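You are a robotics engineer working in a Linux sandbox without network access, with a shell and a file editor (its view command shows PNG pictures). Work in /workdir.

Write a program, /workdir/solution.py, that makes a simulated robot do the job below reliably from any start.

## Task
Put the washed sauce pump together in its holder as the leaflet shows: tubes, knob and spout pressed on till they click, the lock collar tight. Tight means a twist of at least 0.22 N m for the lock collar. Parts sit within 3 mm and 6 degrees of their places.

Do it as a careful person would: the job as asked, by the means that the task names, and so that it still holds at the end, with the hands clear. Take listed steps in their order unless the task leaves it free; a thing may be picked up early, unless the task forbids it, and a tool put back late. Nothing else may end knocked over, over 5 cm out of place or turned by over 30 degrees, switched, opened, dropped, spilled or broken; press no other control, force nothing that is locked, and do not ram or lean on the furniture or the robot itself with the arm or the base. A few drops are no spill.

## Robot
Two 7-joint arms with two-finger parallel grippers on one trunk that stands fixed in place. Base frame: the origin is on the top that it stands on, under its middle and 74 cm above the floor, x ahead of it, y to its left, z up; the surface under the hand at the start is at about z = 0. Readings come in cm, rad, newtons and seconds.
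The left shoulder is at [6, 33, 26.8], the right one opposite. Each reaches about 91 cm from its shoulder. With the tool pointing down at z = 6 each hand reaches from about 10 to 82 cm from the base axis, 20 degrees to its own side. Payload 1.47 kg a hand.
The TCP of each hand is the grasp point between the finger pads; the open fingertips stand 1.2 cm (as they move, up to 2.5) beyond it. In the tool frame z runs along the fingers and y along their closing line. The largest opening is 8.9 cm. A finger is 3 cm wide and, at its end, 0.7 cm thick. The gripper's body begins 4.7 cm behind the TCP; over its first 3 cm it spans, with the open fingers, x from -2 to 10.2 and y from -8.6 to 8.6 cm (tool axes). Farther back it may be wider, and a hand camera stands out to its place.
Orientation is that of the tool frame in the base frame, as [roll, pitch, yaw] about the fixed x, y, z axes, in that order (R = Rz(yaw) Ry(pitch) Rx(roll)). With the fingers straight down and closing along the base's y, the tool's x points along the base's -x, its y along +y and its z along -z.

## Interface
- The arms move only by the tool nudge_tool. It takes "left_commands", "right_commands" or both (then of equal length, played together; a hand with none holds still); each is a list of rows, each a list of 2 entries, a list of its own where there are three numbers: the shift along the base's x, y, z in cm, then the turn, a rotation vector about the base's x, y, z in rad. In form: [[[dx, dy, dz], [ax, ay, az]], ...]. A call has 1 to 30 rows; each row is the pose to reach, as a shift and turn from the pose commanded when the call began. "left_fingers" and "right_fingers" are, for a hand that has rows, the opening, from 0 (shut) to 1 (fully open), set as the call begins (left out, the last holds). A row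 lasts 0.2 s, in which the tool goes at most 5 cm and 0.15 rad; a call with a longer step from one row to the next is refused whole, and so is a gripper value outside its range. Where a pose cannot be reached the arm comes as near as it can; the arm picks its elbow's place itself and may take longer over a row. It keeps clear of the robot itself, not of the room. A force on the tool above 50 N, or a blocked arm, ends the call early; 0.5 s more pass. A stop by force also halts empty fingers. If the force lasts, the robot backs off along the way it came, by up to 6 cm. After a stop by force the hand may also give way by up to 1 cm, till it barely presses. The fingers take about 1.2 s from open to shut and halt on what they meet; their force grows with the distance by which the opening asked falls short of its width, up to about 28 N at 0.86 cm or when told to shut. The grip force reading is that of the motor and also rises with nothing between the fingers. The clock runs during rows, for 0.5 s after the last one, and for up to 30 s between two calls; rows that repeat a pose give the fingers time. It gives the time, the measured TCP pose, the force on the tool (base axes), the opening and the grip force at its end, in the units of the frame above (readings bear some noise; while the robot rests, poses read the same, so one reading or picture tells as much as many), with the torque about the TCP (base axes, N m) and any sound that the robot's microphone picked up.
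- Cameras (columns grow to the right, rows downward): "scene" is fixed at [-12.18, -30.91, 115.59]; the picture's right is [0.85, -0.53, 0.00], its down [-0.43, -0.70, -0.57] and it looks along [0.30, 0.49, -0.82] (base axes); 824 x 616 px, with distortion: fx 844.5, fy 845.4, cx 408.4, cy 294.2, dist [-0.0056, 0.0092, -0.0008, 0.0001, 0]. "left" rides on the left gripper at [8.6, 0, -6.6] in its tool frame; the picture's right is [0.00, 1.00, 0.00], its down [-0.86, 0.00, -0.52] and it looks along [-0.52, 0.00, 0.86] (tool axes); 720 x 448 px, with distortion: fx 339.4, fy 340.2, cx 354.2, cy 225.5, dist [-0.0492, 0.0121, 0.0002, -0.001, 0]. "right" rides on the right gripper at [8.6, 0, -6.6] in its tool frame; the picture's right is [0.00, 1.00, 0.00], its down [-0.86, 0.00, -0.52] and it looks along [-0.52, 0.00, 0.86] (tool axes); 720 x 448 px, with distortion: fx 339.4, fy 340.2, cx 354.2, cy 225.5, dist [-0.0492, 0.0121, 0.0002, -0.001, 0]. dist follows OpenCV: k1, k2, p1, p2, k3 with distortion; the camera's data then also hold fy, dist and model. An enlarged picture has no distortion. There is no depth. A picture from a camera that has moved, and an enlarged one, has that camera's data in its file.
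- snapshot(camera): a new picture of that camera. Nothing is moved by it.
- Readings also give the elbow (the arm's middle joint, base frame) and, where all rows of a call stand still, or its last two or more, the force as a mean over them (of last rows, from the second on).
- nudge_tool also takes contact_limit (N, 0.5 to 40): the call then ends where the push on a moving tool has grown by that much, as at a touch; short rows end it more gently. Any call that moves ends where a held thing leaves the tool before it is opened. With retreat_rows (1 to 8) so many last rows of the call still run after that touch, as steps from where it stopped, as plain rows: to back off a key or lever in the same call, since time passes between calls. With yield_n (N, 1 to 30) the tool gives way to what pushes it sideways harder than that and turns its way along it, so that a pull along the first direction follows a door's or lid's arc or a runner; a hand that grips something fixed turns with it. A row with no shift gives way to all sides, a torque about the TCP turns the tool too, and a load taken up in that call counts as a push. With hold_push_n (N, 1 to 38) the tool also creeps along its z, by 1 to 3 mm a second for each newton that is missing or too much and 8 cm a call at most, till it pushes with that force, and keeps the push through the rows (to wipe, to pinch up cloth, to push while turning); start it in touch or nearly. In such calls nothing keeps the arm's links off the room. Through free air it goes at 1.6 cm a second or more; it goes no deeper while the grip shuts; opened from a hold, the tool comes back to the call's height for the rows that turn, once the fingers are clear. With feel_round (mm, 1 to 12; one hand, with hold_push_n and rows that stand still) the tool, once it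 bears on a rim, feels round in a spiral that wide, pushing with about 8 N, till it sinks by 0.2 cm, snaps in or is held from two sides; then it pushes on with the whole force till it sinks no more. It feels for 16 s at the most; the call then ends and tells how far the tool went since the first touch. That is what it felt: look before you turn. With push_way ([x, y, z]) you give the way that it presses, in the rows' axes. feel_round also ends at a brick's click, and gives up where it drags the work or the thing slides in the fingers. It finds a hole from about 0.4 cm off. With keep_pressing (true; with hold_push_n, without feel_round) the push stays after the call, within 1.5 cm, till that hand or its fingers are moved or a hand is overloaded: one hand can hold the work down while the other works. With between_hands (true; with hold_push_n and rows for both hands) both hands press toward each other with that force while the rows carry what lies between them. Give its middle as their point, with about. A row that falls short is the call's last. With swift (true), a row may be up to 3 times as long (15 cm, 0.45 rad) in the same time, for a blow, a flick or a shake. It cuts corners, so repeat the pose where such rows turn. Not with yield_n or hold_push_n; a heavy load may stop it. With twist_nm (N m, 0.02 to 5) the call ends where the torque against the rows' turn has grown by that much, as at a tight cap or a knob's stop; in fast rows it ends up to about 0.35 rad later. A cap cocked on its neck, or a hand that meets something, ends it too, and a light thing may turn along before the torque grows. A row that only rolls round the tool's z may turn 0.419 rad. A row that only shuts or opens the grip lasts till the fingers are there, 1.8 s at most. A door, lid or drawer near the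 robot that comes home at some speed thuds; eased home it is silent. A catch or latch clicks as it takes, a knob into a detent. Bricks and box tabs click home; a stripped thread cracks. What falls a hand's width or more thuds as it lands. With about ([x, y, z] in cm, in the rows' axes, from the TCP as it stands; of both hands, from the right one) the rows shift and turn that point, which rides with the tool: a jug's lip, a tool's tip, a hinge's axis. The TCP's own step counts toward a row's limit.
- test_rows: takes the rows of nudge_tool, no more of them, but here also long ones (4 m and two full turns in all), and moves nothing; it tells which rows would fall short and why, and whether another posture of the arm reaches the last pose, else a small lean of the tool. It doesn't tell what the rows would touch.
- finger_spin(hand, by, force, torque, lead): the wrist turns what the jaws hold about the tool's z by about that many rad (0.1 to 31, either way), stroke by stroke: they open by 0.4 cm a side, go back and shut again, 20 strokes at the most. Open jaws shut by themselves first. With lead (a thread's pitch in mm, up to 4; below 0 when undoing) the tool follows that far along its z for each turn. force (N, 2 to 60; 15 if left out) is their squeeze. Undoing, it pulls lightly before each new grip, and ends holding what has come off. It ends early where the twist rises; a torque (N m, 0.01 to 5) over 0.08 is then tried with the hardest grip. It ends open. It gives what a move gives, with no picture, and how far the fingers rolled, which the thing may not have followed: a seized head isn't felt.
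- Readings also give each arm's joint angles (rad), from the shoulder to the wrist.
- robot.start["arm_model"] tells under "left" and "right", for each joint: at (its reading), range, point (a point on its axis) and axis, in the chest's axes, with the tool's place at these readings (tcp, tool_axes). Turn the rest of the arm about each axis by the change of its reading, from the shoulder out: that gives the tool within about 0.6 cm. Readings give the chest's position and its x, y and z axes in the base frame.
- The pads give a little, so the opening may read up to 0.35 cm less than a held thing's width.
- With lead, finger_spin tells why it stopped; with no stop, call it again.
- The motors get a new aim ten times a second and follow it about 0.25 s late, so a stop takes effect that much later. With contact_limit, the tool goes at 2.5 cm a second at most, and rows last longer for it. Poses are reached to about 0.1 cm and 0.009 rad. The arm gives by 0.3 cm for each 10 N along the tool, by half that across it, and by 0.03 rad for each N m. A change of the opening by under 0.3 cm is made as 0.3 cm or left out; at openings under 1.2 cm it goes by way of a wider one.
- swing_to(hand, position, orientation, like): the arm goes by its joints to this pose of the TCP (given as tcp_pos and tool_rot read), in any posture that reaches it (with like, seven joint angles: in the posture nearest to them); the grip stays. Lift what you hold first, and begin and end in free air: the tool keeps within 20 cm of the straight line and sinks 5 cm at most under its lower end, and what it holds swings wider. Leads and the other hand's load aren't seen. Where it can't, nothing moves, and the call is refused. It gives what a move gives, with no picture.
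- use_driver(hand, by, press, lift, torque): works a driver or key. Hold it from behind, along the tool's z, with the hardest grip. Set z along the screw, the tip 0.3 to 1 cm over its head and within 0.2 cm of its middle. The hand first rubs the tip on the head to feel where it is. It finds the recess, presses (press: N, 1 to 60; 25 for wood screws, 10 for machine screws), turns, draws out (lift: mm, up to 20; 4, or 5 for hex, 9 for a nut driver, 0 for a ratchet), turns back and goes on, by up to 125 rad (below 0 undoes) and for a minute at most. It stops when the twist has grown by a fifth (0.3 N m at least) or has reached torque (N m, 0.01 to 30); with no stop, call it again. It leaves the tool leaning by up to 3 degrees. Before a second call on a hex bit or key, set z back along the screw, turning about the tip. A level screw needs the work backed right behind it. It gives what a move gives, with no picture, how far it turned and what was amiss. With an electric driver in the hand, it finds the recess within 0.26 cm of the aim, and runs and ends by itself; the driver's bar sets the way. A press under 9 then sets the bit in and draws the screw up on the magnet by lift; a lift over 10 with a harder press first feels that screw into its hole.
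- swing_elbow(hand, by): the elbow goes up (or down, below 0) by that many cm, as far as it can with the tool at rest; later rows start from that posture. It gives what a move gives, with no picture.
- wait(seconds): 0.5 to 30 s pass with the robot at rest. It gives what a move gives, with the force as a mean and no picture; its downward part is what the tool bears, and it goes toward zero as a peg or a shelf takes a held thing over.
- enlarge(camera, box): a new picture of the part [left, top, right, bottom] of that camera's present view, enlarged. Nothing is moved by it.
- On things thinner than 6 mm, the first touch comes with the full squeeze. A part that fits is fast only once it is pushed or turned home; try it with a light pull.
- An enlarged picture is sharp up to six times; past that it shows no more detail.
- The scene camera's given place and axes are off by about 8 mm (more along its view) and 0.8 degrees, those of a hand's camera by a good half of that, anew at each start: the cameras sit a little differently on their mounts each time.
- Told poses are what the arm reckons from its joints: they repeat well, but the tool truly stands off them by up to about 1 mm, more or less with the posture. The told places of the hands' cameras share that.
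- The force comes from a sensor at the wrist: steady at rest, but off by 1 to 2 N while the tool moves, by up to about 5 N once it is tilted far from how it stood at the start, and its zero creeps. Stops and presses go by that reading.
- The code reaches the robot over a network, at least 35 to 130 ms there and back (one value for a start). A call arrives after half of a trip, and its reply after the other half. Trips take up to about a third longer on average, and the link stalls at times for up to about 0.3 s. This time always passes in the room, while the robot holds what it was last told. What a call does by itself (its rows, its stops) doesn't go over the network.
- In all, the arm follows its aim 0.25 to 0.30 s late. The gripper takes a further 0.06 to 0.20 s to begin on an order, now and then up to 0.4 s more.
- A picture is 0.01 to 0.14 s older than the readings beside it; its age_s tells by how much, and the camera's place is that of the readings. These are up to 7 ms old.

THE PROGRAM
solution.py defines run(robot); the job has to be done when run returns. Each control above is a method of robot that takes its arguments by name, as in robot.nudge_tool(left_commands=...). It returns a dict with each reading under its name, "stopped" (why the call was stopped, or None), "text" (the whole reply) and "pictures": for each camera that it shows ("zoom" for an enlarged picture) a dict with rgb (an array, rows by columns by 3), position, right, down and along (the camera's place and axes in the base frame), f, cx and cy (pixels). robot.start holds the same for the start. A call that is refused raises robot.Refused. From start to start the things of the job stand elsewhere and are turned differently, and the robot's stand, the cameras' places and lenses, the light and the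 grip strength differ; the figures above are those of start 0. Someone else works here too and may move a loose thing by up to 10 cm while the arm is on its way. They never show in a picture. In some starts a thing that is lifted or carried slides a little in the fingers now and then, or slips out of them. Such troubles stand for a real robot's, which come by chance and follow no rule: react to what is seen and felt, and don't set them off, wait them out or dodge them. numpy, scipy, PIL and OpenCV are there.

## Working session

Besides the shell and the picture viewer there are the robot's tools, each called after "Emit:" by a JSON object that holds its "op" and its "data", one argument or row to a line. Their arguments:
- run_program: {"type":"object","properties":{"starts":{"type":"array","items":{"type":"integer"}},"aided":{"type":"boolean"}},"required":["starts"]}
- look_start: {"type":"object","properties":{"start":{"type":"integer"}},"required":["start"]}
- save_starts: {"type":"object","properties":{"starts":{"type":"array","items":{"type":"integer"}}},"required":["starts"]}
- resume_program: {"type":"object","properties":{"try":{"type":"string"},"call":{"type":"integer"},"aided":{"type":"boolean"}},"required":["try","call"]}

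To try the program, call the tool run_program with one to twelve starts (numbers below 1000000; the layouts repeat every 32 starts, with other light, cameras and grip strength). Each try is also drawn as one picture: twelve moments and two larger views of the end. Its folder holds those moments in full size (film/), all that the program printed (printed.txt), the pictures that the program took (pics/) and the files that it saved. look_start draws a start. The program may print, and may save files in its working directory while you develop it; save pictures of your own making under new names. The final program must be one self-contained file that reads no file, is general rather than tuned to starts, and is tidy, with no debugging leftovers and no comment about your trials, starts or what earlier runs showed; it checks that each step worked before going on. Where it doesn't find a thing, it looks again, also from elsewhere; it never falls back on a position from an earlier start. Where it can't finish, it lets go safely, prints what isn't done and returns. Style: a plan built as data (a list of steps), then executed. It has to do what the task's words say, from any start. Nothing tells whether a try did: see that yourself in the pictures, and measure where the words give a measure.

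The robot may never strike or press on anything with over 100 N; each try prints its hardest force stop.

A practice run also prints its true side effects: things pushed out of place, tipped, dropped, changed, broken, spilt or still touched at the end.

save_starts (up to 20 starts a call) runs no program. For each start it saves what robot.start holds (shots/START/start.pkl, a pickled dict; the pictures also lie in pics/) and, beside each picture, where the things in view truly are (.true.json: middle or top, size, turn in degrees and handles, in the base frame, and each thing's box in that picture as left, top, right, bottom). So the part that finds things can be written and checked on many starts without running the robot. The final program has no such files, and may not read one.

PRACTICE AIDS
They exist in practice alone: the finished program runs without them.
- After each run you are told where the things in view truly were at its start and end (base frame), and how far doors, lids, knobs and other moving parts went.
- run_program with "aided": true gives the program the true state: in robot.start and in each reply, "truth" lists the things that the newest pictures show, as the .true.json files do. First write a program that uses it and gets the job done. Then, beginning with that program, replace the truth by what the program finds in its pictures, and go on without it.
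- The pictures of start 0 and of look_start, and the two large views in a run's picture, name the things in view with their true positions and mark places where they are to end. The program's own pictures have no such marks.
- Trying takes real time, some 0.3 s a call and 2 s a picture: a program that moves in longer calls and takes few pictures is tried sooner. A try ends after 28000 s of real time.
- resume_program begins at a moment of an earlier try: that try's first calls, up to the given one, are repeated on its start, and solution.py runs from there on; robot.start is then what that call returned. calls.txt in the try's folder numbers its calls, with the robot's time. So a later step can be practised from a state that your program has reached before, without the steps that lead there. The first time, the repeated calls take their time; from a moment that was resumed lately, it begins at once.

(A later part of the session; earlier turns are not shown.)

```bash
cd /workdir; cat src/d_vision.py
```

```text
# ---------------------------------------------------------------- pictures

SLANTS = 8          # edges are sorted into so many directions
CELL = 4            # pixels to a cell of the maps of colours and of what is in the way


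def ramp(value, low, high):
    return np.clip((value - low) / (high - low), 0, 1)


def colour_maps(rgb):
    """For each colour, how well each pixel fits it (0 to 1), with the table taken as white."""
    image = cv2.resize(rgb, None, fx=0.5, fy=0.5, interpolation=cv2.INTER_AREA).astype(np.float32) + 4
    pale = image[-largest(-image) > 0.72 * largest(image)]
    pale = pale[pale[:, 1] >= np.percentile(pale[:, 1], 35)] if len(pale) else np.full((1, 3), 200)
    image /= np.median(pale, 0)
    light = largest(image)
    r, g, b = np.moveaxis(image, 2, 0) / (light + 0.08)
    maps = {"red": ramp(r - np.maximum(g, b), 0.15, 0.35), "green": ramp(g - np.maximum(r, b), 0.06, 0.2),
            "yellow": ramp(np.minimum(r, g) - b, 0.06, 0.16) * ramp(light, 0.45, 0.7),
            "blue": ramp(b - r, 0.17, 0.35)}
    maps["steel"] = 1 - np.maximum.reduce(list(maps.values()))
    maps.update({name: cv2.dilate(maps[name], np.ones((2, 2))) for name in ("red", "green", "yellow")})
    maps["black"] = maps["steel"] * ramp(light, 0.8, 0.6)
    return {name: (255 * fits).astype(np.uint8) for name, fits in maps.items()}


def edge_maps(image):
    """For each direction and then for any, the distance of each pixel from an edge of that direction, in quarter pixels."""
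    dx, dy = (cv2.Sobel(image, cv2.CV_16S, *order) for order in ((1, 0), (0, 1)))
    best = (dx.astype(np.float32) ** 2 + dy.astype(np.float32) ** 2).argmax(2)[..., None]
    dx, dy = (np.take_along_axis(d, best, 2)[..., 0] for d in (dx, dy))
    floor = max(3.5 * np.median(np.hypot(dx, dy)), 0.11 * np.median(image))
    edges = cv2.Canny(dx, dy, floor, 1.8 * floor, L2gradient=True) > 0
    slant = np.arctan2(dx, -dy) * SLANTS / np.pi
    maps = [~edges | (np.abs((slant - k + SLANTS / 2) % SLANTS - SLANTS / 2) > 0.85) for k in range(SLANTS)] + [~edges]
    return np.array([(4 * cv2.distanceTransform(m.astype(np.uint8), cv2.DIST_L2, 3).clip(0, 63)).astype(np.uint8)
                     for m in maps])


def camera_pose(picture):
    axes = Rotation.from_matrix(np.transpose([picture[name] for name in ("right", "down", "along")]))
    return pose(picture["position"], axes.as_matrix())


class View:
    """A picture, made ready for matching shapes to it; balls (x, y, z, radius) stand for the robot."""

    def __init__(self, picture, mount_error, balls):
        rgb = np.ascontiguousarray(picture["rgb"])
        self.size = np.array(rgb.shape[1::-1])
        self.f, self.centre = np.array([picture["f"], picture.get("fy", picture["f"])]), (picture["cx"], picture["cy"])
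        if picture.get("dist") is not None:
            K = np.array([[self.f[0], 0, self.centre[0]], [0, self.f[1], self.centre[1]], [0, 0, 1]])
            rgb = cv2.undistort(rgb, K, np.array(picture["dist"], float))
        self.told, self.mount_error = camera_pose(picture), mount_error
        self.balls, self.fingers, self.tool = balls, [], None
        self.image = cv2.GaussianBlur(rgb, (0, 0), 0.8)
        self.colours, self.edges = colour_maps(rgb), edge_maps(self.image)
        busy = cv2.blur((self.edges[SLANTS] < 4).astype(np.float32), (2 * round(self.f[0] / 90) + 1,) * 2)[::2, ::2]
        self.colours["coil"] = (self.colours["steel"] * ramp(busy, 0.1, 0.3)).astype(np.uint8)
        self.drawn, self.ranges = {}, None

    @property
    def camera(self):
        return self.told @ self.mount_error

    def pixels(self, points):
        """For points in the camera's frame, their pixels and whether they lie in the picture."""
        u, v = (points[..., k] / np.maximum(points[..., 2], 1) * float(self.f[k]) + float(self.centre[k]) for k in (0, 1))
        return u, v, (points[..., 2] > 1) & (u > 1) & (v > 1) & (u < self.size[0] - 3) & (v < self.size[1] - 3)

    def robot_ranges(self, rays, limit=np.inf):
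        """How many of their lengths rays from the camera go until they meet the robot."""
        eye, lengths = self.camera[:3, 3], np.linalg.norm(rays, axis=1)
        ways, radii = (self.balls[:, :3] - eye).astype(np.float32), self.balls[:, 3].astype(np.float32)
        along = unit(rays).astype(np.float32) @ ways.T
        hit = (along > 0) & (np.sum(ways ** 2, 1) - along ** 2 < radii ** 2)
        met = np.where(hit, along - radii / 2, np.inf).min(1, initial=np.inf) / lengths
        return np.min([met] + [thing.trace(eye, rays, limit) for thing in self.fingers], 0)

    def draw(self, things):
        """Notes how far off the robot and these things are in each cell of the picture."""
        v, u = np.mgrid[CELL / 2:self.size[1] + CELL / 2:CELL, CELL / 2:self.size[0] + CELL / 2:CELL]
        rays = np.c_[(np.c_[u.ravel(), v.ravel()] - self.centre) / self.f, np.ones(u.size)] @ self.camera[:3, :3].T
        drawn, self.drawn = self.drawn, {}
        for thing in (None, *things):
            key = thing and (thing.kind, thing.T.tobytes(), self.mount_error.tobytes())
            if key not in drawn:
                drawn[key] = (thing.trace(self.camera[:3, 3], rays) if thing else self.robot_ranges(rays)).astype(np.float16)
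            self.drawn[key] = drawn[key]
        self.ranges = np.min(list(self.drawn.values()), 0).astype(np.float32).reshape(u.shape)

    def sample(self, points):
        """For points in the camera's frame, their whole pixels and whether they can be seen."""
        u, v, seen = self.pixels(points)
        u, v = ((w + 0.5).astype(np.int32) * seen for w in (u, v))
        return u, v, seen & (points[..., 2] < self.ranges.take(v // CELL * self.ranges.shape[1] + u // CELL) + 0.4)

    def evidence(self, shape, poses, tolerance, count):
        """For poses of a shape: the sum and the weight of the votes of its edges, and of its colours."""
        relative = (inverse(self.camera) @ poses).astype(np.float32)
        R, origin = relative[:, :3, :3], relative[:, None, :3, 3]
        places, tangents, facing = shape.outline(-(origin @ R)[:, 0], count)
        places, tangents = apply(relative, places), tangents @ np.swapaxes(R, 1, 2)
        u, v, seen = self.sample(places)
        du, dv = (tangents[..., k] - places[..., k] / np.maximum(places[..., 2], 1) * tangents[..., 2] for k in (0, 1))
        slant = np.rint(np.arctan2(dv, du) * (SLANTS / np.pi)).astype(np.int32)
        width = 4 * np.hypot(1.2, tolerance * self.f[0] / np.maximum(origin[..., 2], 5), dtype=np.float32)
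        pixel, area = v * int(self.size[0]) + u, int(self.size.prod())
        along, across = (1 / (1 + (self.edges.take((slant + k & SLANTS - 1) * area + pixel) / width) ** 2)
                         for k in (0, SLANTS // 2))
        weight = (seen & facing) * np.minimum(np.abs(du) + np.abs(dv), 1)
        votes = [(weight * (along - 0.35 * across)).sum(1), weight.sum(1), 0, 0]
        for colour, points in shape.paints:
            u, v, seen = self.sample(apply(relative, points))
            votes[2] += (self.colours[colour][v // 2, u // 2] * seen).sum(1) / 255
            votes[3] += seen.sum(1)
        return np.array(np.broadcast_arrays(*votes))

    def outline(self, thing, others):
        """The places and tangents of those edge points of a thing that are in sight, in its own frame."""
        camera = self.camera
        eye = camera[:3, 3]
        places, tangents, seen = (found[0] for found in thing.shape.outline(local(thing.T, eye)[None]))
        rays = apply(thing.T, places) - eye
        seen &= self.pixels(rays @ camera[:3, :3])[2]
        seen &= np.abs(np.sum(unit(rays) * (tangents @ thing.T[:3, :3].T), 1)) < 0.95
        seen[seen] = self.robot_ranges(rays[seen], 1) > 1
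        for other in (thing, *others) if seen.any() else ():
            seen[seen] = other.trace(eye, rays[seen], 1) > 1
        return places[seen], tangents[seen]

    def offsets(self, places, tangents, span):
        """For edge points: the direction across the edge, how far off that way (within about span)
        the picture has an edge, how clear that is, and the size of a pixel there."""
        camera = self.camera
        across = unit(np.cross(places - camera[:3, 3], tangents))
        pixel = local(camera, places)[:, 2] / self.f[0]
        reach = np.hypot(span, 1.5 * pixel)
        marks = np.linspace(-2, 2, 1 + 2 * int(np.clip(np.mean(2.5 * reach / pixel), 5, 40)))
        lines = places[:, None] + (reach[:, None] * marks)[..., None] * across[:, None]
        profile = 0
        for along in (-0.07, 0, 0.07):
            u, v, _ = self.pixels(local(camera, lines + along * tangents[:, None]).astype(np.float32))
            profile += cv2.remap(self.image, u, v, cv2.INTER_LINEAR, borderMode=cv2.BORDER_REPLICATE) / 3
        slope = np.linalg.norm(np.gradient(profile, marks[1] - marks[0], axis=1), axis=2) * (pixel / reach)[:, None]
        left, middle, right = slope[:, :-2], slope[:, 1:-1], slope[:, 2:]
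        faint = (2.5 + 0.028 * profile[:, 1:-1, 1]) * max(1, 0.5 + 2.5 * span)
        clearness = (middle >= np.maximum(left, right)) * middle ** 2 / (middle ** 2 + faint ** 2)
        peak = np.arange(len(places)), (clearness * np.exp(-marks[1:-1] ** 2 / 2)).argmax(1)
        between = 0.5 * (left - right)[peak] / np.minimum((left - 2 * middle + right)[peak], -1e-6)
        offset = reach * (marks[1:-1][peak[1]] + between.clip(-0.5, 0.5) * (marks[1] - marks[0]))
        return across, offset, clearness[peak], pixel


def nudged(T, twist, about):
    return shifted(turned(T, twist[..., 3:], about), twist[..., :3])


def fit(thing, views, slack, span, others=(), axes=np.eye(3), pivot=None, mount_slack=0.0):
    """Moves a thing so that its edges lie on those of the pictures; gives the share of them that do.

    slack is how far it is expected to shift along and turn about the given axes.  With
    mount_slack the error of the camera's mount, which the views share, is fitted as well."""
    start, mount = thing.T, views[0].mount_error.copy()
    pivot = thing.middle if pivot is None else pivot
    scales, x = np.r_[slack, np.broadcast_to(mount_slack, 6)], np.zeros(12)
    spans = np.geomspace(span, 0.05, 3 + int(np.log2(span / 0.05)))
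    for span in spans:
        if span in spans[[0, -2]]:
            outlines = [(view, *view.outline(thing, others)) for view in views]
        rows = [np.zeros((0, 15))]
        for view, places, tangents in (outline for outline in outlines if len(outline[1])):
            places = apply(thing.T, places)
            across, offset, clearness, pixel = view.offsets(places, tangents @ thing.T[:3, :3].T, span)
            eye, R = view.camera[:3, 3], view.camera[:3, :3]
            rows.append(np.c_[across @ axes, np.cross(places - pivot, across) @ axes, -across @ R,
                              -np.cross(places - eye, across) @ R, offset, clearness, np.hypot(0.02, 0.5 * pixel)])
        rows = np.concatenate(rows)
        J, (offset, clearness, noise) = rows[:, :12] * scales, rows[:, 12:].T
        step = np.zeros(12)
        for _ in range(4):
            weight = 0.15 * clearness / noise ** 2 / (1 + ((offset - J @ step) / np.hypot(span / 2, noise)) ** 2) ** 2
            step = np.linalg.solve(J.T * weight @ J + np.eye(12), J.T * weight @ offset - x)
        x += step
        twists = (x * scales).reshape(4, 3)
        thing.T = nudged(start, (twists[:2] @ axes.T).ravel(), pivot)
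        views[0].mount_error[:] = mount @ pose(twists[2], rotation(twists[3]))
    return np.sum(clearness / (1 + ((offset - J @ step) / (2 * noise)) ** 4)) / (len(rows) + 5)


# ---------------------------------------------------------------- finding things

# The ways in which a part can lie on the table, as turns about its x and then about y (degrees).
RESTS = {
    "ball": ((0, 0),), "barrel": ((0, 0), (0, 87), (0, 180)), "tube": ((0, 0), (0, 93), (0, 180)),
    "spring": ((0, 0), (0, 90)), "plunger": ((0, 0), (0, 96)), "cover": ((0, 0),),
    "collar": ((0, 0), (0, 90), (0, 180)), "ring": ((0, 0), (0, 90)), "knob": ((0, 0), (0, 63), (0, 180)),
    "spout": ((0, 0), (90, 9), (-90, 9), (180, 4)),
}


def rests(kind):
    """The poses in which a part lies on the table, with the middle of its main solid over the origin."""
    shape = SHAPES[kind]
    axes = Rotation.from_euler("xy", RESTS[kind], degrees=True).as_matrix()
    core = (shape.solids[0].low + shape.solids[0].high) / 2
    return pose(-(axes @ core) * [1, 1, 0] - apply(pose(axes=axes), shape.skin(0.3))[..., 2].min(1)[:, None] * UP, axes)


def match(shape, poses, views, tolerance, count, doubt=0.04):
    """How well the pictures show a shape at each of these poses (0 to 1); doubt weighs what is out of sight."""
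    votes, middles = np.zeros((4, len(poses))), apply(poses, shape.middle[None])[:, 0]
    for view in views:
        u, v, _ = view.pixels(points := local(view.camera, middles))
        margin = 0.5 * shape.reach * view.f[0] / points[:, 2].clip(3)
        within = np.flatnonzero((points[:, 2] > 3) & (np.abs(np.c_[u, v] - view.size / 2)
                                                     < view.size / 2 + margin[:, None]).all(1))
        for chunk in np.array_split(within, 1 + len(within) * count // 30000) if len(within) else ():
            votes[:, chunk] += view.evidence(shape, poses[chunk], tolerance, count)
    doubt *= np.sqrt(len(views))
    colour = votes[2] / (votes[3] + doubt * 16) if shape.paints else 1
    count = min(count, shape.edge_count)
    return votes[0] / (votes[1] + doubt * count) * (0.15 + 0.85 * colour ** 2)


def hints(colour, points, views):
    """For points, the share of the views that show that colour and an edge close by."""
    votes, seeing = np.zeros(len(points)), np.zeros(len(points))
    for view in views:
        u, v, seen = view.sample(seen_as := local(view.camera, points))
        width = view.f[0] / np.median(seen_as[seen, 2]) if seen.any() else 1
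        near = cv2.dilate(view.colours[colour], np.ones((int(0.5 * width) + 1,) * 2))[v // 2, u // 2] / 255
        votes += seen * near * (view.edges[SLANTS, v, u] < min(250, 4 * 1.7 * width))
        seeing += seen
    return votes / (seeing + 0.2)


def distinct(kind, poses, scores, count, apart):
    """The best poses that differ from each other."""
    ends = {"ball": [], "ring": [], "spring": [], "cover": [(4, 0, 0)], "spout": [(4, 0, 0), (0, 0, 0)]}
    marks = apply(poses, np.array([SHAPES[kind].middle, *ends.get(kind, [(0, 0, 0)])])).reshape(len(poses), -1)
    chosen, left = [], np.argsort(-scores)[:100 * count]
    while len(left) and len(chosen) < count:
        chosen.append(left[0])
        left = left[np.linalg.norm(marks[left] - marks[left[0]], axis=1) > apart]
    return poses[chosen]


def climb(kind, poses, rate, spread, freedom=np.ones(6)):
    """The few best poses that random steps, ever smaller, lead to from the best of these."""
    shape = SHAPES[kind]
    poses = distinct(kind, poses, rate(poses, 0.8 * spread, 36), 70, 2 * spread)
    freedom = freedom / np.repeat([1, max(0.8 * shape.reach, 2.5)], 3)
    for keep in (50, 36, 24, 16, 10, 7, 5, 4):
        twists = RANDOM.normal(size=(len(poses), 36, 6)) * RANDOM.uniform(0.2, 1.2, (len(poses), 36, 1))
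        twists[:, 0] = 0
        tries = nudged(poses[:, None], spread * freedom * twists, apply(poses, shape.middle[None]))
        scores = rate(tries.reshape(-1, 4, 4), 0.7 * spread, 110).reshape(len(poses), -1)
        poses = distinct(kind, tries[np.arange(len(poses)), scores.argmax(1)], scores.max(1), keep, 0.8)
        spread *= 0.78
    return poses


def place_fixture(kind, views, middles, yaws, spread, blur):
    """The likeliest pose of a thing that stands flat on the table, in views that disagree by about blur."""
    def rate(poses, tolerance, count):
        return match(SHAPES[kind], poses, views, max(tolerance, blur), 2 * count, doubt=0.8)

    guesses = pose(middles[:, None], spin(yaws)).reshape(-1, 4, 4) @ pose(-SHAPES[kind].middle * [1, 1, 0])
    poses = climb(kind, guesses, rate, spread, np.array([1, 1, 0, 0, 0, 1]))
    return Thing(kind, poses[0]), rate(poses[:1], blur, 200)[0]


def first_guesses(kind, views, region, reliefs):
    """Poses of a part, lying in each of its ways, wherever in the region the pictures hint at it."""
    shape, guesses = SHAPES[kind], []
    core = (shape.solids[0].low + shape.solids[0].high) / 2
    spots = region(np.clip(0.2 * shape.reach, 0.45, 1.0))
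    tops = [relief.top(spots, 0.8).clip(None, 3)[:, None] for relief in reliefs]
    places = np.r_[spots + tops[0] * UP, (spots + tops[1] * UP)[(tops[1] > tops[0] + 0.3)[:, 0]]]
    for rest in rests(kind):
        likely = places[hints(shape.solids[0].colour, places + apply(rest, core[None]), views) > 0.5]
        turns = spin(ROUND if kind in ("cover", "spout") or 0.1 < lean(rest) < 3 else ROUND[:1])
        level = (pose(likely[:, None], turns) @ rest).reshape(-1, 4, 4)
        leaning = level[RANDOM.integers(len(level), size=min(8 * len(level), 6000))] if len(level) else level
        twists = RANDOM.normal((0, 0, 0.3, 0, 0, 0), (0.3, 0.3, 0.4, 0.35, 0.35, 0.1), (len(leaning), 6))
        guesses += [level, nudged(leaning, twists, apply(leaning, core[None])[:, 0])]
    return np.concatenate(guesses)


def search(kind, views, region, fixed, others):
    """The likeliest place of a part in a region, and a score for it (0 to 1).

    fixed are the things that it may lie on but not under, others the rest of the known things."""
    shape, ground, everything = SHAPES[kind], Relief(fixed), Relief(fixed + others)
    hull = scatter(shape.skin(0.3), 40)
    inner = shape.middle + 0.8 * (hull - shape.middle)
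    for view in views:
        view.draw(fixed + others)

    def rate(poses, tolerance, count):
        scores = match(shape, poses, views, tolerance, count)
        best = np.argsort(-scores)[:6000]
        points, middles = apply(poses[best], hull), apply(poses[best], shape.middle[None])[:, 0]
        sunk, afloat = -ground.gap(points, 0.1) - 0.2 - tolerance, everything.gap(points, 0.4) - 0.2
        faults = 0.06 * sunk.clip(0, 5) + 0.04 * afloat.clip(0)
        for other in others:
            apart = np.linalg.norm(middles - other.middle, axis=1)
            near = np.flatnonzero(apart < shape.reach + other.shape.reach)
            inside = other.shape.depth(local(other.T, apply(poses[best[near]], inner))) > -0.1
            faults[near] += 0.5 * inside.mean(1) + (apart[near] < 0.9) * (other.kind == kind)
        rated = np.full(len(poses), -9.0)
        rated[best] = scores[best] - faults
        return rated

    guesses = first_guesses(kind, views, region, (ground, everything))
    if not len(guesses):
        return None, 0
    poses = climb(kind, guesses, rate, np.clip(0.15 * shape.reach, 0.45, 0.75))
    scores = rate(poses, 0.07, 300)
    things = [Thing(kind, T) for T in poses[scores >= scores.max() - 0.12]]
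    qualities = np.array([refine(thing, views, everything, fixed + others) for thing in things])
    scores = (rate(np.array([thing.T for thing in things]), 0.06, 400) + qualities) / 2
    return things[scores.argmax()], scores.max()


def refine(thing, views, relief, others, span=0.2):
    """Fits a lying part to the pictures: flat on the table or the rack if it fits so as well as in any other way."""
    free, turn = Thing(thing.kind, thing.T), 0.25 / max(thing.shape.reach, 2.5)
    best = fit(free, views, [span, span, 0.2, turn, turn, turn], span, others)
    if thing.kind == "ball":
        free.T = pose(free.middle - free.shape.middle)
    thing.T, ways = free.T, rests(thing.kind)
    up = free.T[2, :3]
    if thing.kind in ("cover", "spout"):
        ups = ways[:, 2, :3]
    else:
        ups = ways[:, 2, :3] @ spin(azimuth(-up)).T
    nearest = ups[np.argmax(ups @ up)]
    level = turned(free.T, tipping(free.T[:3, :3] @ nearest, UP), free.middle)
    lowest = apply(level, thing.shape.skin(0.3))[:, 2].min()
    floor = min((0, RACK), key=lambda z: abs(z - lowest))
    if abs(lowest - floor) < 0.45 and nearest @ up > 0.98:
        flat = Thing(thing.kind, shifted(level, (floor - lowest) * UP))
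        quality = fit(flat, views, [span, span, 0, 0, 0, turn], span, others)
        if quality > best - 0.05 and abs(relief.gap(flat.points(0.3), 0.1)) < 0.9:
            thing.T, best = flat.T, quality
    return best
```

```bash
cd /workdir; cat src/e_scene.py
```

```text
# ---------------------------------------------------------------- what stands where

# Where each part's lower end lies in the finished pump, in the foot's frame.
SEATS = {"ball 1": (*BIG, 2.65), "ball 2": (*SMALL, 2.65), "barrel": (*BIG, 2.6), "tube": (*SMALL, 2.6),
         "spring": (*BIG, 4.1), "plunger": (*BIG, 8.6), "cover": (0, 0, 10.5), "collar": (*BIG, 11.4),
         "ring 1": (*BIG, 13.1), "ring 2": (*BIG, 14.3), "knob": (*BIG, 17.45), "spout": (*SMALL, 13.25)}
# The order in which parts are looked for, and the least score at which each counts as found.
WANTED = {"cover": 0.42, "knob": 0.4, "spout": 0.42, "plunger": 0.36, "barrel": 0.42, "tube": 0.42,
          "ring 1": 0.3, "ring 2": 0.3, "ball 1": 0.35, "ball 2": 0.35, "collar": 0.45, "spring": 0.45}
# Where the hand stops to look over the table: x, y and yaw (degrees) in the station's frame.
SURVEY = ((16, 28, 180), (-5.4, 20, 180), (-5.4, 0, 180), (-5.4, -20, 180), (16, -28, 180), (3, -10, -90),
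          (13.4, -20, 0), (-7, -20, 0), (13.4, 0, 0), (-7, 20, 0), (13.4, 20, 0), (3, 18, 90))
SECOND_SURVEY = ((24, 32, 180), (4, 34, 135), (-14, 30, 180), (-14, 8, 135), (-14, -12, 180), (0, -32, -135),
                 (20, -34, -135), (22, -26, -45), (4, -32, 0), (-14, -10, -45), (8, 10, 45), (20, 30, 45))
SURVEY_HEIGHT = 31.0
TABLE = ((-36, -39.5), (34, 38.5))          # the corners of this job's part of the table
LEAFLET_RANGE = ((25, -18), (36, 8))        # where the leaflet's middle may stand
TUBE_PEG = (14.5, 16, RACK)
MOUNT_SLACK = (0.4, 0.4, 0.8, 0.01, 0.01, 0.01)


def kind_of(name):
    return name.split()[0]


def grid(low, high, spacing):
    return np.stack(np.meshgrid(*(steps(a, b, spacing) for a, b in zip(low, high)), 0.0), -1).reshape(-1, 3)


class Scene:
    """What is known of the things on the table, and the looking that keeps it so."""

    def __init__(self, rig):
        self.rig, self.arm = rig, rig.left
        self.mount = inverse(self.arm.tool) @ camera_pose(rig.readings["pictures"]["left"])
        self.mount_error = np.eye(4)
        self.station = self.foot = None
        self.leaflets = []
        self.parts, self.built = {}, set()
        self.stale = False          # whether something may have moved since the last survey

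    # -- things

    def fixtures(self):
        return [self.station, self.foot, Thing("neighbour", self.station.T), Thing("mast", pose()), *self.leaflets]

    def things(self, without=None):
        return self.fixtures() + [part for part in self.parts.values() if part is not without]

    def loose(self):
        return [name for name in self.parts if name not in self.built]

    def seat(self, name):
        return self.foot.T @ pose(SEATS[name], spin(-np.pi / 2))

    def finished_pump(self):
        return [Thing(kind_of(name), self.seat(name)) for name in SEATS]

    def lying_on(self, part):
        """The names of the loose parts that lie over this one."""
        own, found = Relief([part]), []
        for name in self.loose():
            other = self.parts[name]
            if other is not part and np.linalg.norm(other.middle - part.middle) < other.shape.reach + part.shape.reach:
                points = other.points(0.3)
                heights = own.top(points, 0.1)
                if np.sum(heights > 0) > 3 and np.mean((points[:, 2] - heights)[heights > 0]) > 0:
                    found.append(name)
        return found

    def crowds_the_foot(self, part):
        """Whether a part lies on the foot, or stands where the hand has to go."""
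        x, y, z = np.abs(local(self.foot.T, part.points(0.5))).T
        return np.any(((x < 7.5) & (y < 9) & (z > 3.8)) | ((x < 3) & (y < 5.5)))

    def lose(self, name):
        self.parts.pop(name, None)
        self.built.discard(name)
        self.stale = True

    # -- pictures

    def view(self, picture, own=True):
        """A picture of the working hand's camera, or of another, with the robot as it stands."""
        arms = [np.c_[arm.balls(arm.joints[None])[0], arm.radii][(arm.link < 6) | (arm is not self.arm) | (not own)]
                for arm in (self.rig.left, self.rig.right)]
        view = View(picture, self.mount_error if own else np.eye(4), np.concatenate(arms + [POLE_BALLS]))
        if own:
            view.tool = view.told @ inverse(self.mount)
            view.fingers = [Thing(finger_shape(round(self.arm.width, 1)), view.tool)]
        return view

    def picture(self, *things, margin=1.2):
        """A new picture of the hand's camera, enlarged round the given points if there are any."""
        self.rig.call("wait", seconds=0.5)
        lens = self.rig.first_pictures["left"]
        if things:
            points = local(self.arm.tool @ self.mount @ self.mount_error, np.concatenate(things))
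            depth, size = points[:, 2:].clip(3), np.array(lens["rgb"].shape[1::-1]) - 1
            pixels = lens["f"] * points[:, :2] / depth + (lens["cx"], lens["cy"])
            low = (pixels - lens["f"] * margin / depth).min(0).clip(0, size)
            high = (pixels + lens["f"] * margin / depth).max(0).clip(0, size)
            half = size / 2 * max(((high - low) / size).max(), 0.25)
            middle = ((low + high) / 2).clip(half, size - half)
            if half[0] < 0.45 * size[0]:
                box = np.r_[middle - half, middle + half].round().astype(int).tolist()
                return self.view(self.rig.call("enlarge", camera="left", box=box)["pictures"]["zoom"])
        return self.view(self.rig.call("snapshot", camera="left")["pictures"]["left"])

    def tour(self, stops):
        """Pictures from those of the survey's stops that the hand can reach."""
        arm, relief, views = self.arm, Relief(self.things()), []
        for x, y, yaw in stops:
            k = arm.polar(self.station.T @ pose((x, y, SURVEY_HEIGHT), downward(np.radians(yaw)))[None])
            k[:, [0, 3]] = k[:, [0, 3]].clip([29, -2.7], [62, 2.7])
            if arm.go(arm.from_polar(k)[0], relief, floor=SURVEY_HEIGHT - 4, opening=WIDEST):
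                views.append(self.picture())
        return views

    # -- finding the fixtures

    def place_station(self, views, middles, yaws):
        for view in views:
            view.draw([])
        plates, score = place_fixture("plates", views, middles, yaws, 1.6, 1.0)
        self.station, self.foot = Thing("station", plates.T), Thing("foot", plates.T)
        return score

    def find_station(self):
        """Finds the blue holder and rack roughly, in pictures taken from where the robot stands."""
        pictures = [self.rig.call("snapshot", camera=name)["pictures"][name] for name in ("scene", "left", "right")]
        score = self.place_station([self.view(picture, own=False) for picture in pictures],
                                   grid((10, -40), (60, 70), 2.0), ROUND)
        (x0, y0), (x1, y1) = LEAFLET_RANGE
        self.leaflets = [Thing("leaflet", self.station.T @ pose((x - SHAPES["leaflet"].middle[0], y, 0)))
                         for x in (x0 + 3, x1 - 3) for y in (y0, y1)]
        return score > 0.04

    def calibrate(self, views):
        """Fits the station, the error of the camera's mount and the leaflet to the pictures of a survey."""
        first = Thing("plates", self.station.T)
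        self.place_station(views, first.middle * [1, 1, 0] + grid((-4, -4), (4, 4), 1.0),
                           azimuth(first.T[:3, 0]) + steps(-0.15, 0.15, 0.05))
        fits = []
        for depth in (0, 1.2, -1.2):
            self.mount_error[:] = pose((0, 0, depth))
            plates = Thing("plates", self.station.T)
            for span in (2.0, 0.6):
                quality = fit(plates, views, [1, 1, 0, 0, 0, 0.05], span, mount_slack=MOUNT_SLACK)
            fits.append((quality, plates.T, self.mount_error.copy()))
        quality, self.station.T, self.mount_error[:] = max(fits, key=lambda found: found[0])
        self.foot.T = self.station.T
        for view in views:
            view.draw([self.station])
        leaflet, score = place_fixture("leaflet", views, apply(self.station.T, grid(*LEAFLET_RANGE, 0.8)),
                                       azimuth(self.station.T[:3, 0]) + steps(-0.16, 0.16, 0.03), 0.7, 0.2)
        if score > 0.1:
            self.leaflets = [leaflet]
        return quality > 0.62

    # -- finding the parts

    def spots(self, spacing):
        """Points of the table where a part may lie."""
        spots = apply(self.station.T, grid(*TABLE, spacing))
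        return spots[(spots[:, 0] > -7) & (Relief(self.fixtures() + self.bases()).top(spots, 0.1) < 5)]

    def bases(self):
        return [Thing("base", pose(arm.shoulder * [1, 1, 0])) for arm in (self.rig.left, self.rig.right)]

    def shown(self, part, views):
        """How well the pictures show a part where it is taken to be (0 to 1), and how much of it is in sight."""
        others = self.things(without=part)
        sight = sum(len(view.outline(part, others)[0]) for view in views) / part.shape.edge_count
        for view in views:
            view.draw(others)
        quality = fit(Thing(part.kind, part.T), views, np.zeros(6), 0.05, others)
        return (quality + match(part.shape, part.T[None], views, 0.06, 400)[0]) / 2, sight

    def take_stock(self, views):
        """Forgets the parts that a survey does not show where they were, and looks for all that are missing."""
        for name in self.loose():
            score, sight = self.shown(self.parts[name], views)
            if sight > 0.4 and score < WANTED[name]:
                self.lose(name)
        tube = Thing("tube", self.station.T @ pose(TUBE_PEG))
        if "tube" not in self.parts and fit(tube, views, [0.2, 0.2, 0, 0.02, 0.02, 0], 0.2, self.fixtures()) > 0.45:
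            self.parts["tube"] = tube
        for name in (name for name in WANTED if name not in self.parts):
            fixed = self.fixtures() + self.bases() + [self.parts[built] for built in self.built if built != "cover"]
            part, score = search(kind_of(name), views, self.spots, fixed, list(self.parts.values()))
            if score > WANTED[name]:
                self.parts[name] = part
        self.stale = False

    def look_closely(self, name):
        """Brings a loose part's pose up to date from a new picture."""
        part = self.parts[name]
        view, others = self.picture(part.points(1.0)), self.things(without=part)
        refine(part, [view], Relief(others), others, span=0.3)
        score, sight = self.shown(part, [view])
        if sight > 0.08 and score < 0.8 * WANTED[name]:
            self.lose(name)
            raise Trouble(f"the {part.kind} is not where it was")

    def measure_load(self, view, slack):
        """Fits the thing in the hand to a picture; slack is in tool axes.  False if the picture does not bear it out."""
        load, grip = self.arm.load, apply(view.tool, (tip(self.arm.width) - 0.6) * UP[None])[0]
        held = Thing(load.kind, view.tool @ load.T)
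        quality = fit(held, [view], slack, max(slack[:3]), self.things(), view.tool[:3, :3], grip)
        if quality > 0.35:
            load.T = inverse(view.tool) @ held.T
        return quality > 0.35
```

```bash
cd /workdir; cat src/f_handling.py
```

```text
# ---------------------------------------------------------------- taking and setting down

@dataclass
class Grip:
    """How a part is held: its width there, the point (x, z) at the fingertips when it is built in,
    and the points that may lie between the pads when it is only moved."""
    width: float
    fitting: tuple
    anchors: tuple


GRIPS = {
    "ball": Grip(1.3, (0, 0.25), ((0, 0.65),)),
    "barrel": Grip(3.6, (0, 8.0), ((0, 9.2), (0, 5.0), (0, 4.0))),
    "tube": Grip(1.6, (0, 8.0), ((0, 9.8), (0, 5.0))),
    "spring": Grip(2.5, (0, 3.2), ((0, 3.3), (0, 2.25))),
    "plunger": Grip(1.0, (0, 7.2), ((0, 7.5), (0, 5.5), (0, 4.0))),
    "cover": Grip(5.6, (2, 0.2), ((0, 0.6), (2, 0.6), (-2, 0.6), (4, 0.6), (-4, 0.6))),
    "collar": Grip(4.7, (0, 0.5), ((0, 1.1),)),
    "ring": Grip(2.6, (0, 0.25), ((0, 0.8),)),
    "knob": Grip(3.8, (0, 1.1), ((0, 2.0),)),
    "spout": Grip(2.8, (0, 0.9), ((0, 2.0),)),
}
KEYED = ("cover", "spout")          # the parts that are not round
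TWO_ENDED = ("spring", "ring")      # the parts that have no top and bottom
# Where on the pad an anchor may lie (across, back from the tip), and what that costs.
PAD_SPOTS = ((0, 1.2, 0), (0, 0.7, 0.2), (0, 0.4, 0.4), (0.7, 0.7, 0.6), (-0.7, 0.7, 0.6), (0.8, 0.4, 1.0),
             (-0.8, 0.4, 1.0), (1.2, 0.3, 2.0), (-1.2, 0.3, 2.0))
# How far each finger opens, the margin round the gripper, and what that costs.
CLEARANCES = ((1.0, 1.2, 0), (0.9, 0.6, 0.4), (0.6, 0.4, 1.0), (0.35, 0.2, 2.5))
STEEPEST = np.radians(64)
SQUEEZE = 1.0       # so far under a part's width the fingers are told to shut
EMPTY_FLOOR = 12.0  # the empty hand crosses the table no lower than this


def end_for_end(kind):
    return turned(pose(), [0, np.pi, 0], SHAPES[kind].middle)


def grasp_table(kind, fitting):
    """Tool poses in a part's frame and their costs."""
    grip, reach = GRIPS[kind], tip(GRIPS[kind].width)
    if fitting:
        yaws = ROUND[:1] if kind in KEYED else ROUND
        return pose((grip.fitting[0], 0, grip.fitting[1] + reach), downward(yaws)), 0 * yaws
    yaws = ROUND[::12] if kind == "cover" else ROUND
    axes = (downward(yaws)[:, None] @ rotation(np.outer(ROUND, [0, 1, 0]))).reshape(-1, 3, 3)
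    ways = list(itertools.product(enumerate(grip.anchors), PAD_SPOTS))
    grasps = np.concatenate([pose((x, 0, z) - axes @ (across, 0, reach - back), axes)
                             for (_, (x, z)), (across, back, _) in ways])
    costs = np.repeat([0.1 * rank + cost for (rank, _), (*_, cost) in ways], len(axes))
    if kind in TWO_ENDED:
        return np.r_[grasps, end_for_end(kind) @ grasps], np.r_[costs, costs]
    return grasps, costs


def levelled(part):
    """The pose of a round part spun about its own axis so that its y axis is level."""
    if part.kind == "ball":
        return pose(part.middle - part.shape.middle)
    if part.kind in KEYED:
        return part.T
    T = part.T @ end_for_end(part.kind) if part.kind in TWO_ENDED and lean(part.T) > 2 else part.T
    axis = T[:3, 2]
    return pose(T[:3, 3], rotation(tipping(UP, axis)) @ spin(azimuth(axis) if 0.4 < lean(T) < 2.7 else 0.0))


def over_table(tools, hand, height=0.14):
    """For tool poses, whether the gripper is steep enough and stays over the table."""
    lowest = [(tools[..., 2, :3] @ points[ConvexHull(points).vertices].T).min(-1) + tools[..., 2, 3]
              for points in (hand.fingers, hand.body)]
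    return ((np.pi - lean(tools) < STEEPEST) & (np.abs(tools[..., 2, 1]) < 0.4)
            & (lowest[0] > height) & (lowest[1] > 0.8))


def landings(kind, grasps):
    """For grasps, the best way to set the part down, upright if that can be: its cost and its pose at the origin."""
    ways = rests(kind)
    costs = np.where(lean(ways) < 0.1, 0, 3 + 3 * lean(ways))
    if kind in TWO_ENDED:
        ways, costs = np.r_[ways, ways @ end_for_end(kind)], np.r_[costs, costs]
    spins = np.pi / 2 - azimuth(grasps[:, :3, 1]) + [[0], [np.pi]]
    ways = (ways[:, None, None] @ pose(axes=spin(spins * (kind not in KEYED)))).reshape(2 * len(ways), -1, 4, 4)
    tools = ways @ grasps
    costs = np.where(over_table(tools, Hand(GRIPS[kind].width)),
                     np.repeat(costs, 2)[:, None] + 1.5 * (np.pi - lean(tools)), np.inf)
    return costs.min(0), ways[costs.argmin(0), np.arange(len(grasps))]


class Handler:
    """Takes parts up and sets them down."""

    def __init__(self, scene):
        self.scene, self.arm = scene, scene.arm
        self.holding = None         # the name of the part in the hand

    # -- planning

    def clear_grasps(self, part, fitting, obstacles):
        """The grasps that the gripper has room for: cost, opening and tool pose in the part's frame."""
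        part.T = levelled(part)
        grasps, costs = grasp_table(part.kind, fitting)
        tools, width = part.T @ grasps, GRIPS[part.kind].width
        shut, own, others = Hand(width), Relief([part]), Relief(obstacles)
        costs = costs + 1.5 * (np.pi - lean(tools)) + 6 * np.abs(tools[:, 2, 1])
        keep = np.flatnonzero(over_table(tools, shut))
        keep = keep[shut.clears(others, tools[keep], 0.1)]
        keep = keep[part.shape.depth(apply(grasps[keep], shut.fingers)).max(1, initial=0) < 0.07]
        if len(keep) and not fitting:
            costs[keep] += landings(part.kind, grasps[keep])[0]
            keep = keep[costs[keep] < np.inf]
        found = []
        for gap, margin, cost in CLEARANCES:
            hand = Hand(width + 2 * gap)
            fits = hand.clears(others, tools[keep], margin)
            fits[fits] = hand.clears(own, tools[keep[fits]], 0.2)
            found += [(costs[k] + cost, width + 2 * gap, grasps[k]) for k in keep[fits]]
            keep = keep[~fits]
        return sorted(found, key=lambda grasp: grasp[0])

    def reachable(self, options, tools, relief):
        """Those of the options (cost first) whose tool pose the arm reaches, the cheapest first."""
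        for first in range(0, len(options), 120):
            costs = self.arm.approaches(np.array(tools[first:first + 120]), relief)[0]
            yield from sorted(((option[0] + 0.5 * cost, *option[1:])
                               for option, cost in zip(options[first:], costs) if cost < np.inf), key=lambda o: o[0])

    def grasps(self, part, fitting, more_obstacles=()):
        obstacles = [*self.scene.things(without=part), *more_obstacles]
        options = self.clear_grasps(part, fitting, obstacles)
        return self.reachable(options, [part.T @ option[2] for option in options], Relief(obstacles + [part]))

    def free_places(self, part, grasp):
        """Poses for a part at free spots of the table, where the arm can set it down with this grasp."""
        scene = self.scene
        things = scene.things(without=part) + scene.finished_pump() + scene.bases()
        relief, resting = Relief(things), landings(part.kind, grasp[None])[1][0]
        resting = shifted(resting, -Thing(part.kind, resting).middle * [1, 1, 0])
        radius = np.linalg.norm(Thing(part.kind, resting).points(1.0)[:, :2], axis=1).max()
        marks = grid((-17, -35), (17, 31), 1.5)
        marks = marks[largest(np.abs(marks) - [7.5, 9, 99]) > radius + 0.5]
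        spots = apply(scene.station.T, marks)
        room = cKDTree(np.concatenate([thing.points(1.0)[:, :2] for thing in things])).query(spots[:, :2])[0] - radius
        out = np.linalg.norm((spots - self.arm.shoulder)[:, :2], axis=1)
        costs = (0.5 * (6 - room).clip(0) + 0.3 * (np.abs(out - 39) - 13).clip(0)
                 + 0.15 * (15 - np.linalg.norm(marks, axis=1)).clip(0)
                 + 0.01 * np.linalg.norm(spots - part.middle, axis=1))
        chosen = []
        for k in np.argsort(costs):
            if room[k] > 1.8 and len(chosen) < 12 and all(np.linalg.norm(spots[k] - spots[j]) > 3.5 for j in chosen):
                chosen.append(k)
        places = (pose(spots[chosen][:, None], spin(ROUND[::2])) @ resting).reshape(-1, 4, 4)
        fits = Hand(GRIPS[part.kind].width + 1.6).clears(relief, places @ grasp, 0.8)
        options = list(zip(np.repeat(costs[chosen], len(ROUND[::2]))[fits], places[fits]))
        return (place for _, place in self.reachable(options, places[fits] @ grasp, relief))

    def lookout(self, tool, opening, relief):
        """A pose drawn back from a grasp, from which the hand's camera sees the part."""
        hand, above = Hand(opening), shifted(tool, 2.5 * UP)
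        for rise in (0, 2, 4, 6):
            lookout = shifted(above, rise * UP - 4 * tool[:3, 2])
            way = pose(np.linspace(above[:3, 3], lookout[:3, 3], 8)[1:], tool[:3, :3])
            if hand.clears(relief, way, 0.2).all():
                return lookout
        return shifted(tool, 6.5 * UP)

    def is_handy(self, name):
        """Whether a part stands upright and can be taken as it is built in, even beside the finished pump."""
        scene, part = self.scene, self.scene.parts[name]
        if lean(levelled(part)) > 0.06 or scene.lying_on(part) or scene.crowds_the_foot(part):
            return False
        return next(self.grasps(part, True, scene.finished_pump()), (np.inf,))[0] < 2.6

    # -- moves

    def approach(self, part, fitting):
        """Goes to the lookout of the best grasp that works; gives its opening and pose, or None."""
        relief = Relief(self.scene.things())
        grasps = ((opening, grasp) for _, opening, grasp in itertools.islice(self.grasps(part, fitting), 40)
                  if fitting or next(self.free_places(part, grasp), None) is not None)
        for opening, grasp in itertools.islice(grasps, 6):
            tool = part.T @ grasp
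            if self.arm.go(self.lookout(tool, opening, relief), relief, [shifted(tool, 2.5 * UP), tool], EMPTY_FLOOR,
                           opening):
                return opening, grasp
        return None

    def take(self, name, fitting):
        """Takes a part up, as it is built in or to move it; False if there is no grasp for it."""
        arm, scene, part = self.arm, self.scene, self.scene.parts[name]
        found = self.approach(part, fitting)
        if not found:
            return False
        (opening, grasp), width = found, GRIPS[part.kind].width
        scene.look_closely(name)
        tool = part.T @ grasp
        if not arm.move(shifted(tool, 2.5 * UP), contact_limit=4):
            arm.settle(shifted(tool, 2.5 * UP))
            arm.sink(tool, 0.4, 4)
        reached = np.linalg.norm(arm.tool[:3, 3] - tool[:3, 3]) < 0.3
        if reached:
            arm.fingers(width - SQUEEZE)
        if not reached or abs(arm.width - width) > 0.3:
            arm.fingers(opening)
            arm.rise(3)
            scene.lose(name)
            raise Trouble(f"the fingers did not {'shut on' if reached else 'reach'} the {part.kind}")
        held = inverse(arm.tool) @ part.T
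        held[:3, :3] = rotation([1, 0, 1] * turn_between(held, inverse(grasp))) @ held[:3, :3]
        held[1, 3] = inverse(grasp)[1, 3]
        arm.load, arm.load_width, self.holding = Thing(part.kind, held), arm.width, name
        del scene.parts[name]
        if fitting:
            scene.measure_load(scene.picture(arm.held.points(1.0)), [0.3, 0.12, 0.02, 0.005, 0.01, 0.05])
        arm.rise(2.5)
        return True

    def let_go(self, gap):
        """Opens the fingers by so much a side."""
        arm, name = self.arm, self.holding
        self.scene.parts[name] = part = arm.held
        arm.load = self.holding = None
        arm.fingers(GRIPS[part.kind].width + 2 * gap)

    def set_down(self):
        """Sets the part in the hand down on a free spot."""
        arm, scene, name = self.arm, self.scene, self.holding
        grasp, relief = inverse(arm.load.T), Relief(scene.things())
        for place in itertools.islice(self.free_places(arm.held, grasp), 8):
            if arm.go(shifted(place @ grasp, 1.5 * UP), relief, [place @ grasp]):
                break
        else:
            raise Trouble(f"no free place was found for the {arm.load.kind}")
        scene.measure_load(scene.picture(arm.held.points(1.0)), [0.15, 0.05, 0.3, 0.01, 0.08, 0.02])
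        tool = place @ inverse(arm.load.T)
        arm.move(shifted(tool, 1.2 * UP))
        arm.sink(shifted(tool, -0.8 * UP), 0.2, 2.5)
        self.let_go(0.8)
        scene.parts[name].T = place
        arm.travel(arm.line(arm.aim, shifted(arm.aim, 2.5 * UP), self.lookout(arm.aim, arm.width, Relief(scene.things()))))
        scene.look_closely(name)

    def move_aside(self, name, waiting=()):
        """Moves a part to a free spot and stands it up there, or else moves something that lies in its way."""
        scene, part = self.scene, self.scene.parts[name]
        blockers = [other for other in scene.lying_on(part) if other not in waiting]
        if not blockers and self.take(name, False):
            return self.set_down()
        own = cKDTree(part.points(0.5))
        apart = {other: own.query(scene.parts[other].points(0.5))[0].min() for other in scene.loose()
                 if other not in (name, *waiting)}
        blockers += sorted((other for other in apart if apart[other] < 6), key=apart.get)
        if not blockers:
            raise Trouble(f"no grasp was found for the {part.kind}")
        return self.move_aside(blockers[0], (*waiting, name))

    def locate(self, name):
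        """Makes sure that the table is known and this part is found on it."""
        scene = self.scene
        if scene.stale:
            scene.take_stock(scene.tour(SURVEY))
        if name not in scene.parts and "cover" in scene.loose() and scene.parts["cover"].middle[2] > 0.6:
            self.move_aside("cover")
            scene.take_stock(scene.tour(SURVEY))
        if name not in scene.parts:
            scene.take_stock(scene.tour(SECOND_SURVEY))
        if name not in scene.parts:
            scene.stale = True
            raise Trouble(f"the {kind_of(name)} was not found")

    def make_handy(self, name):
        for _ in range(6):
            self.locate(name)
            if self.is_handy(name):
                return
            self.move_aside(name)
        raise Trouble(f"the {kind_of(name)} could not be laid ready")

    def empty_hand(self):
        """After a trouble: notes a part that has left the fingers, or sets down one that is still in them."""
        arm = self.arm
        if arm.load_gone:
            self.scene.lose(self.holding)
            arm.load = self.holding = None
            arm.rise(3)
        elif arm.load:
            self.set_down()
```

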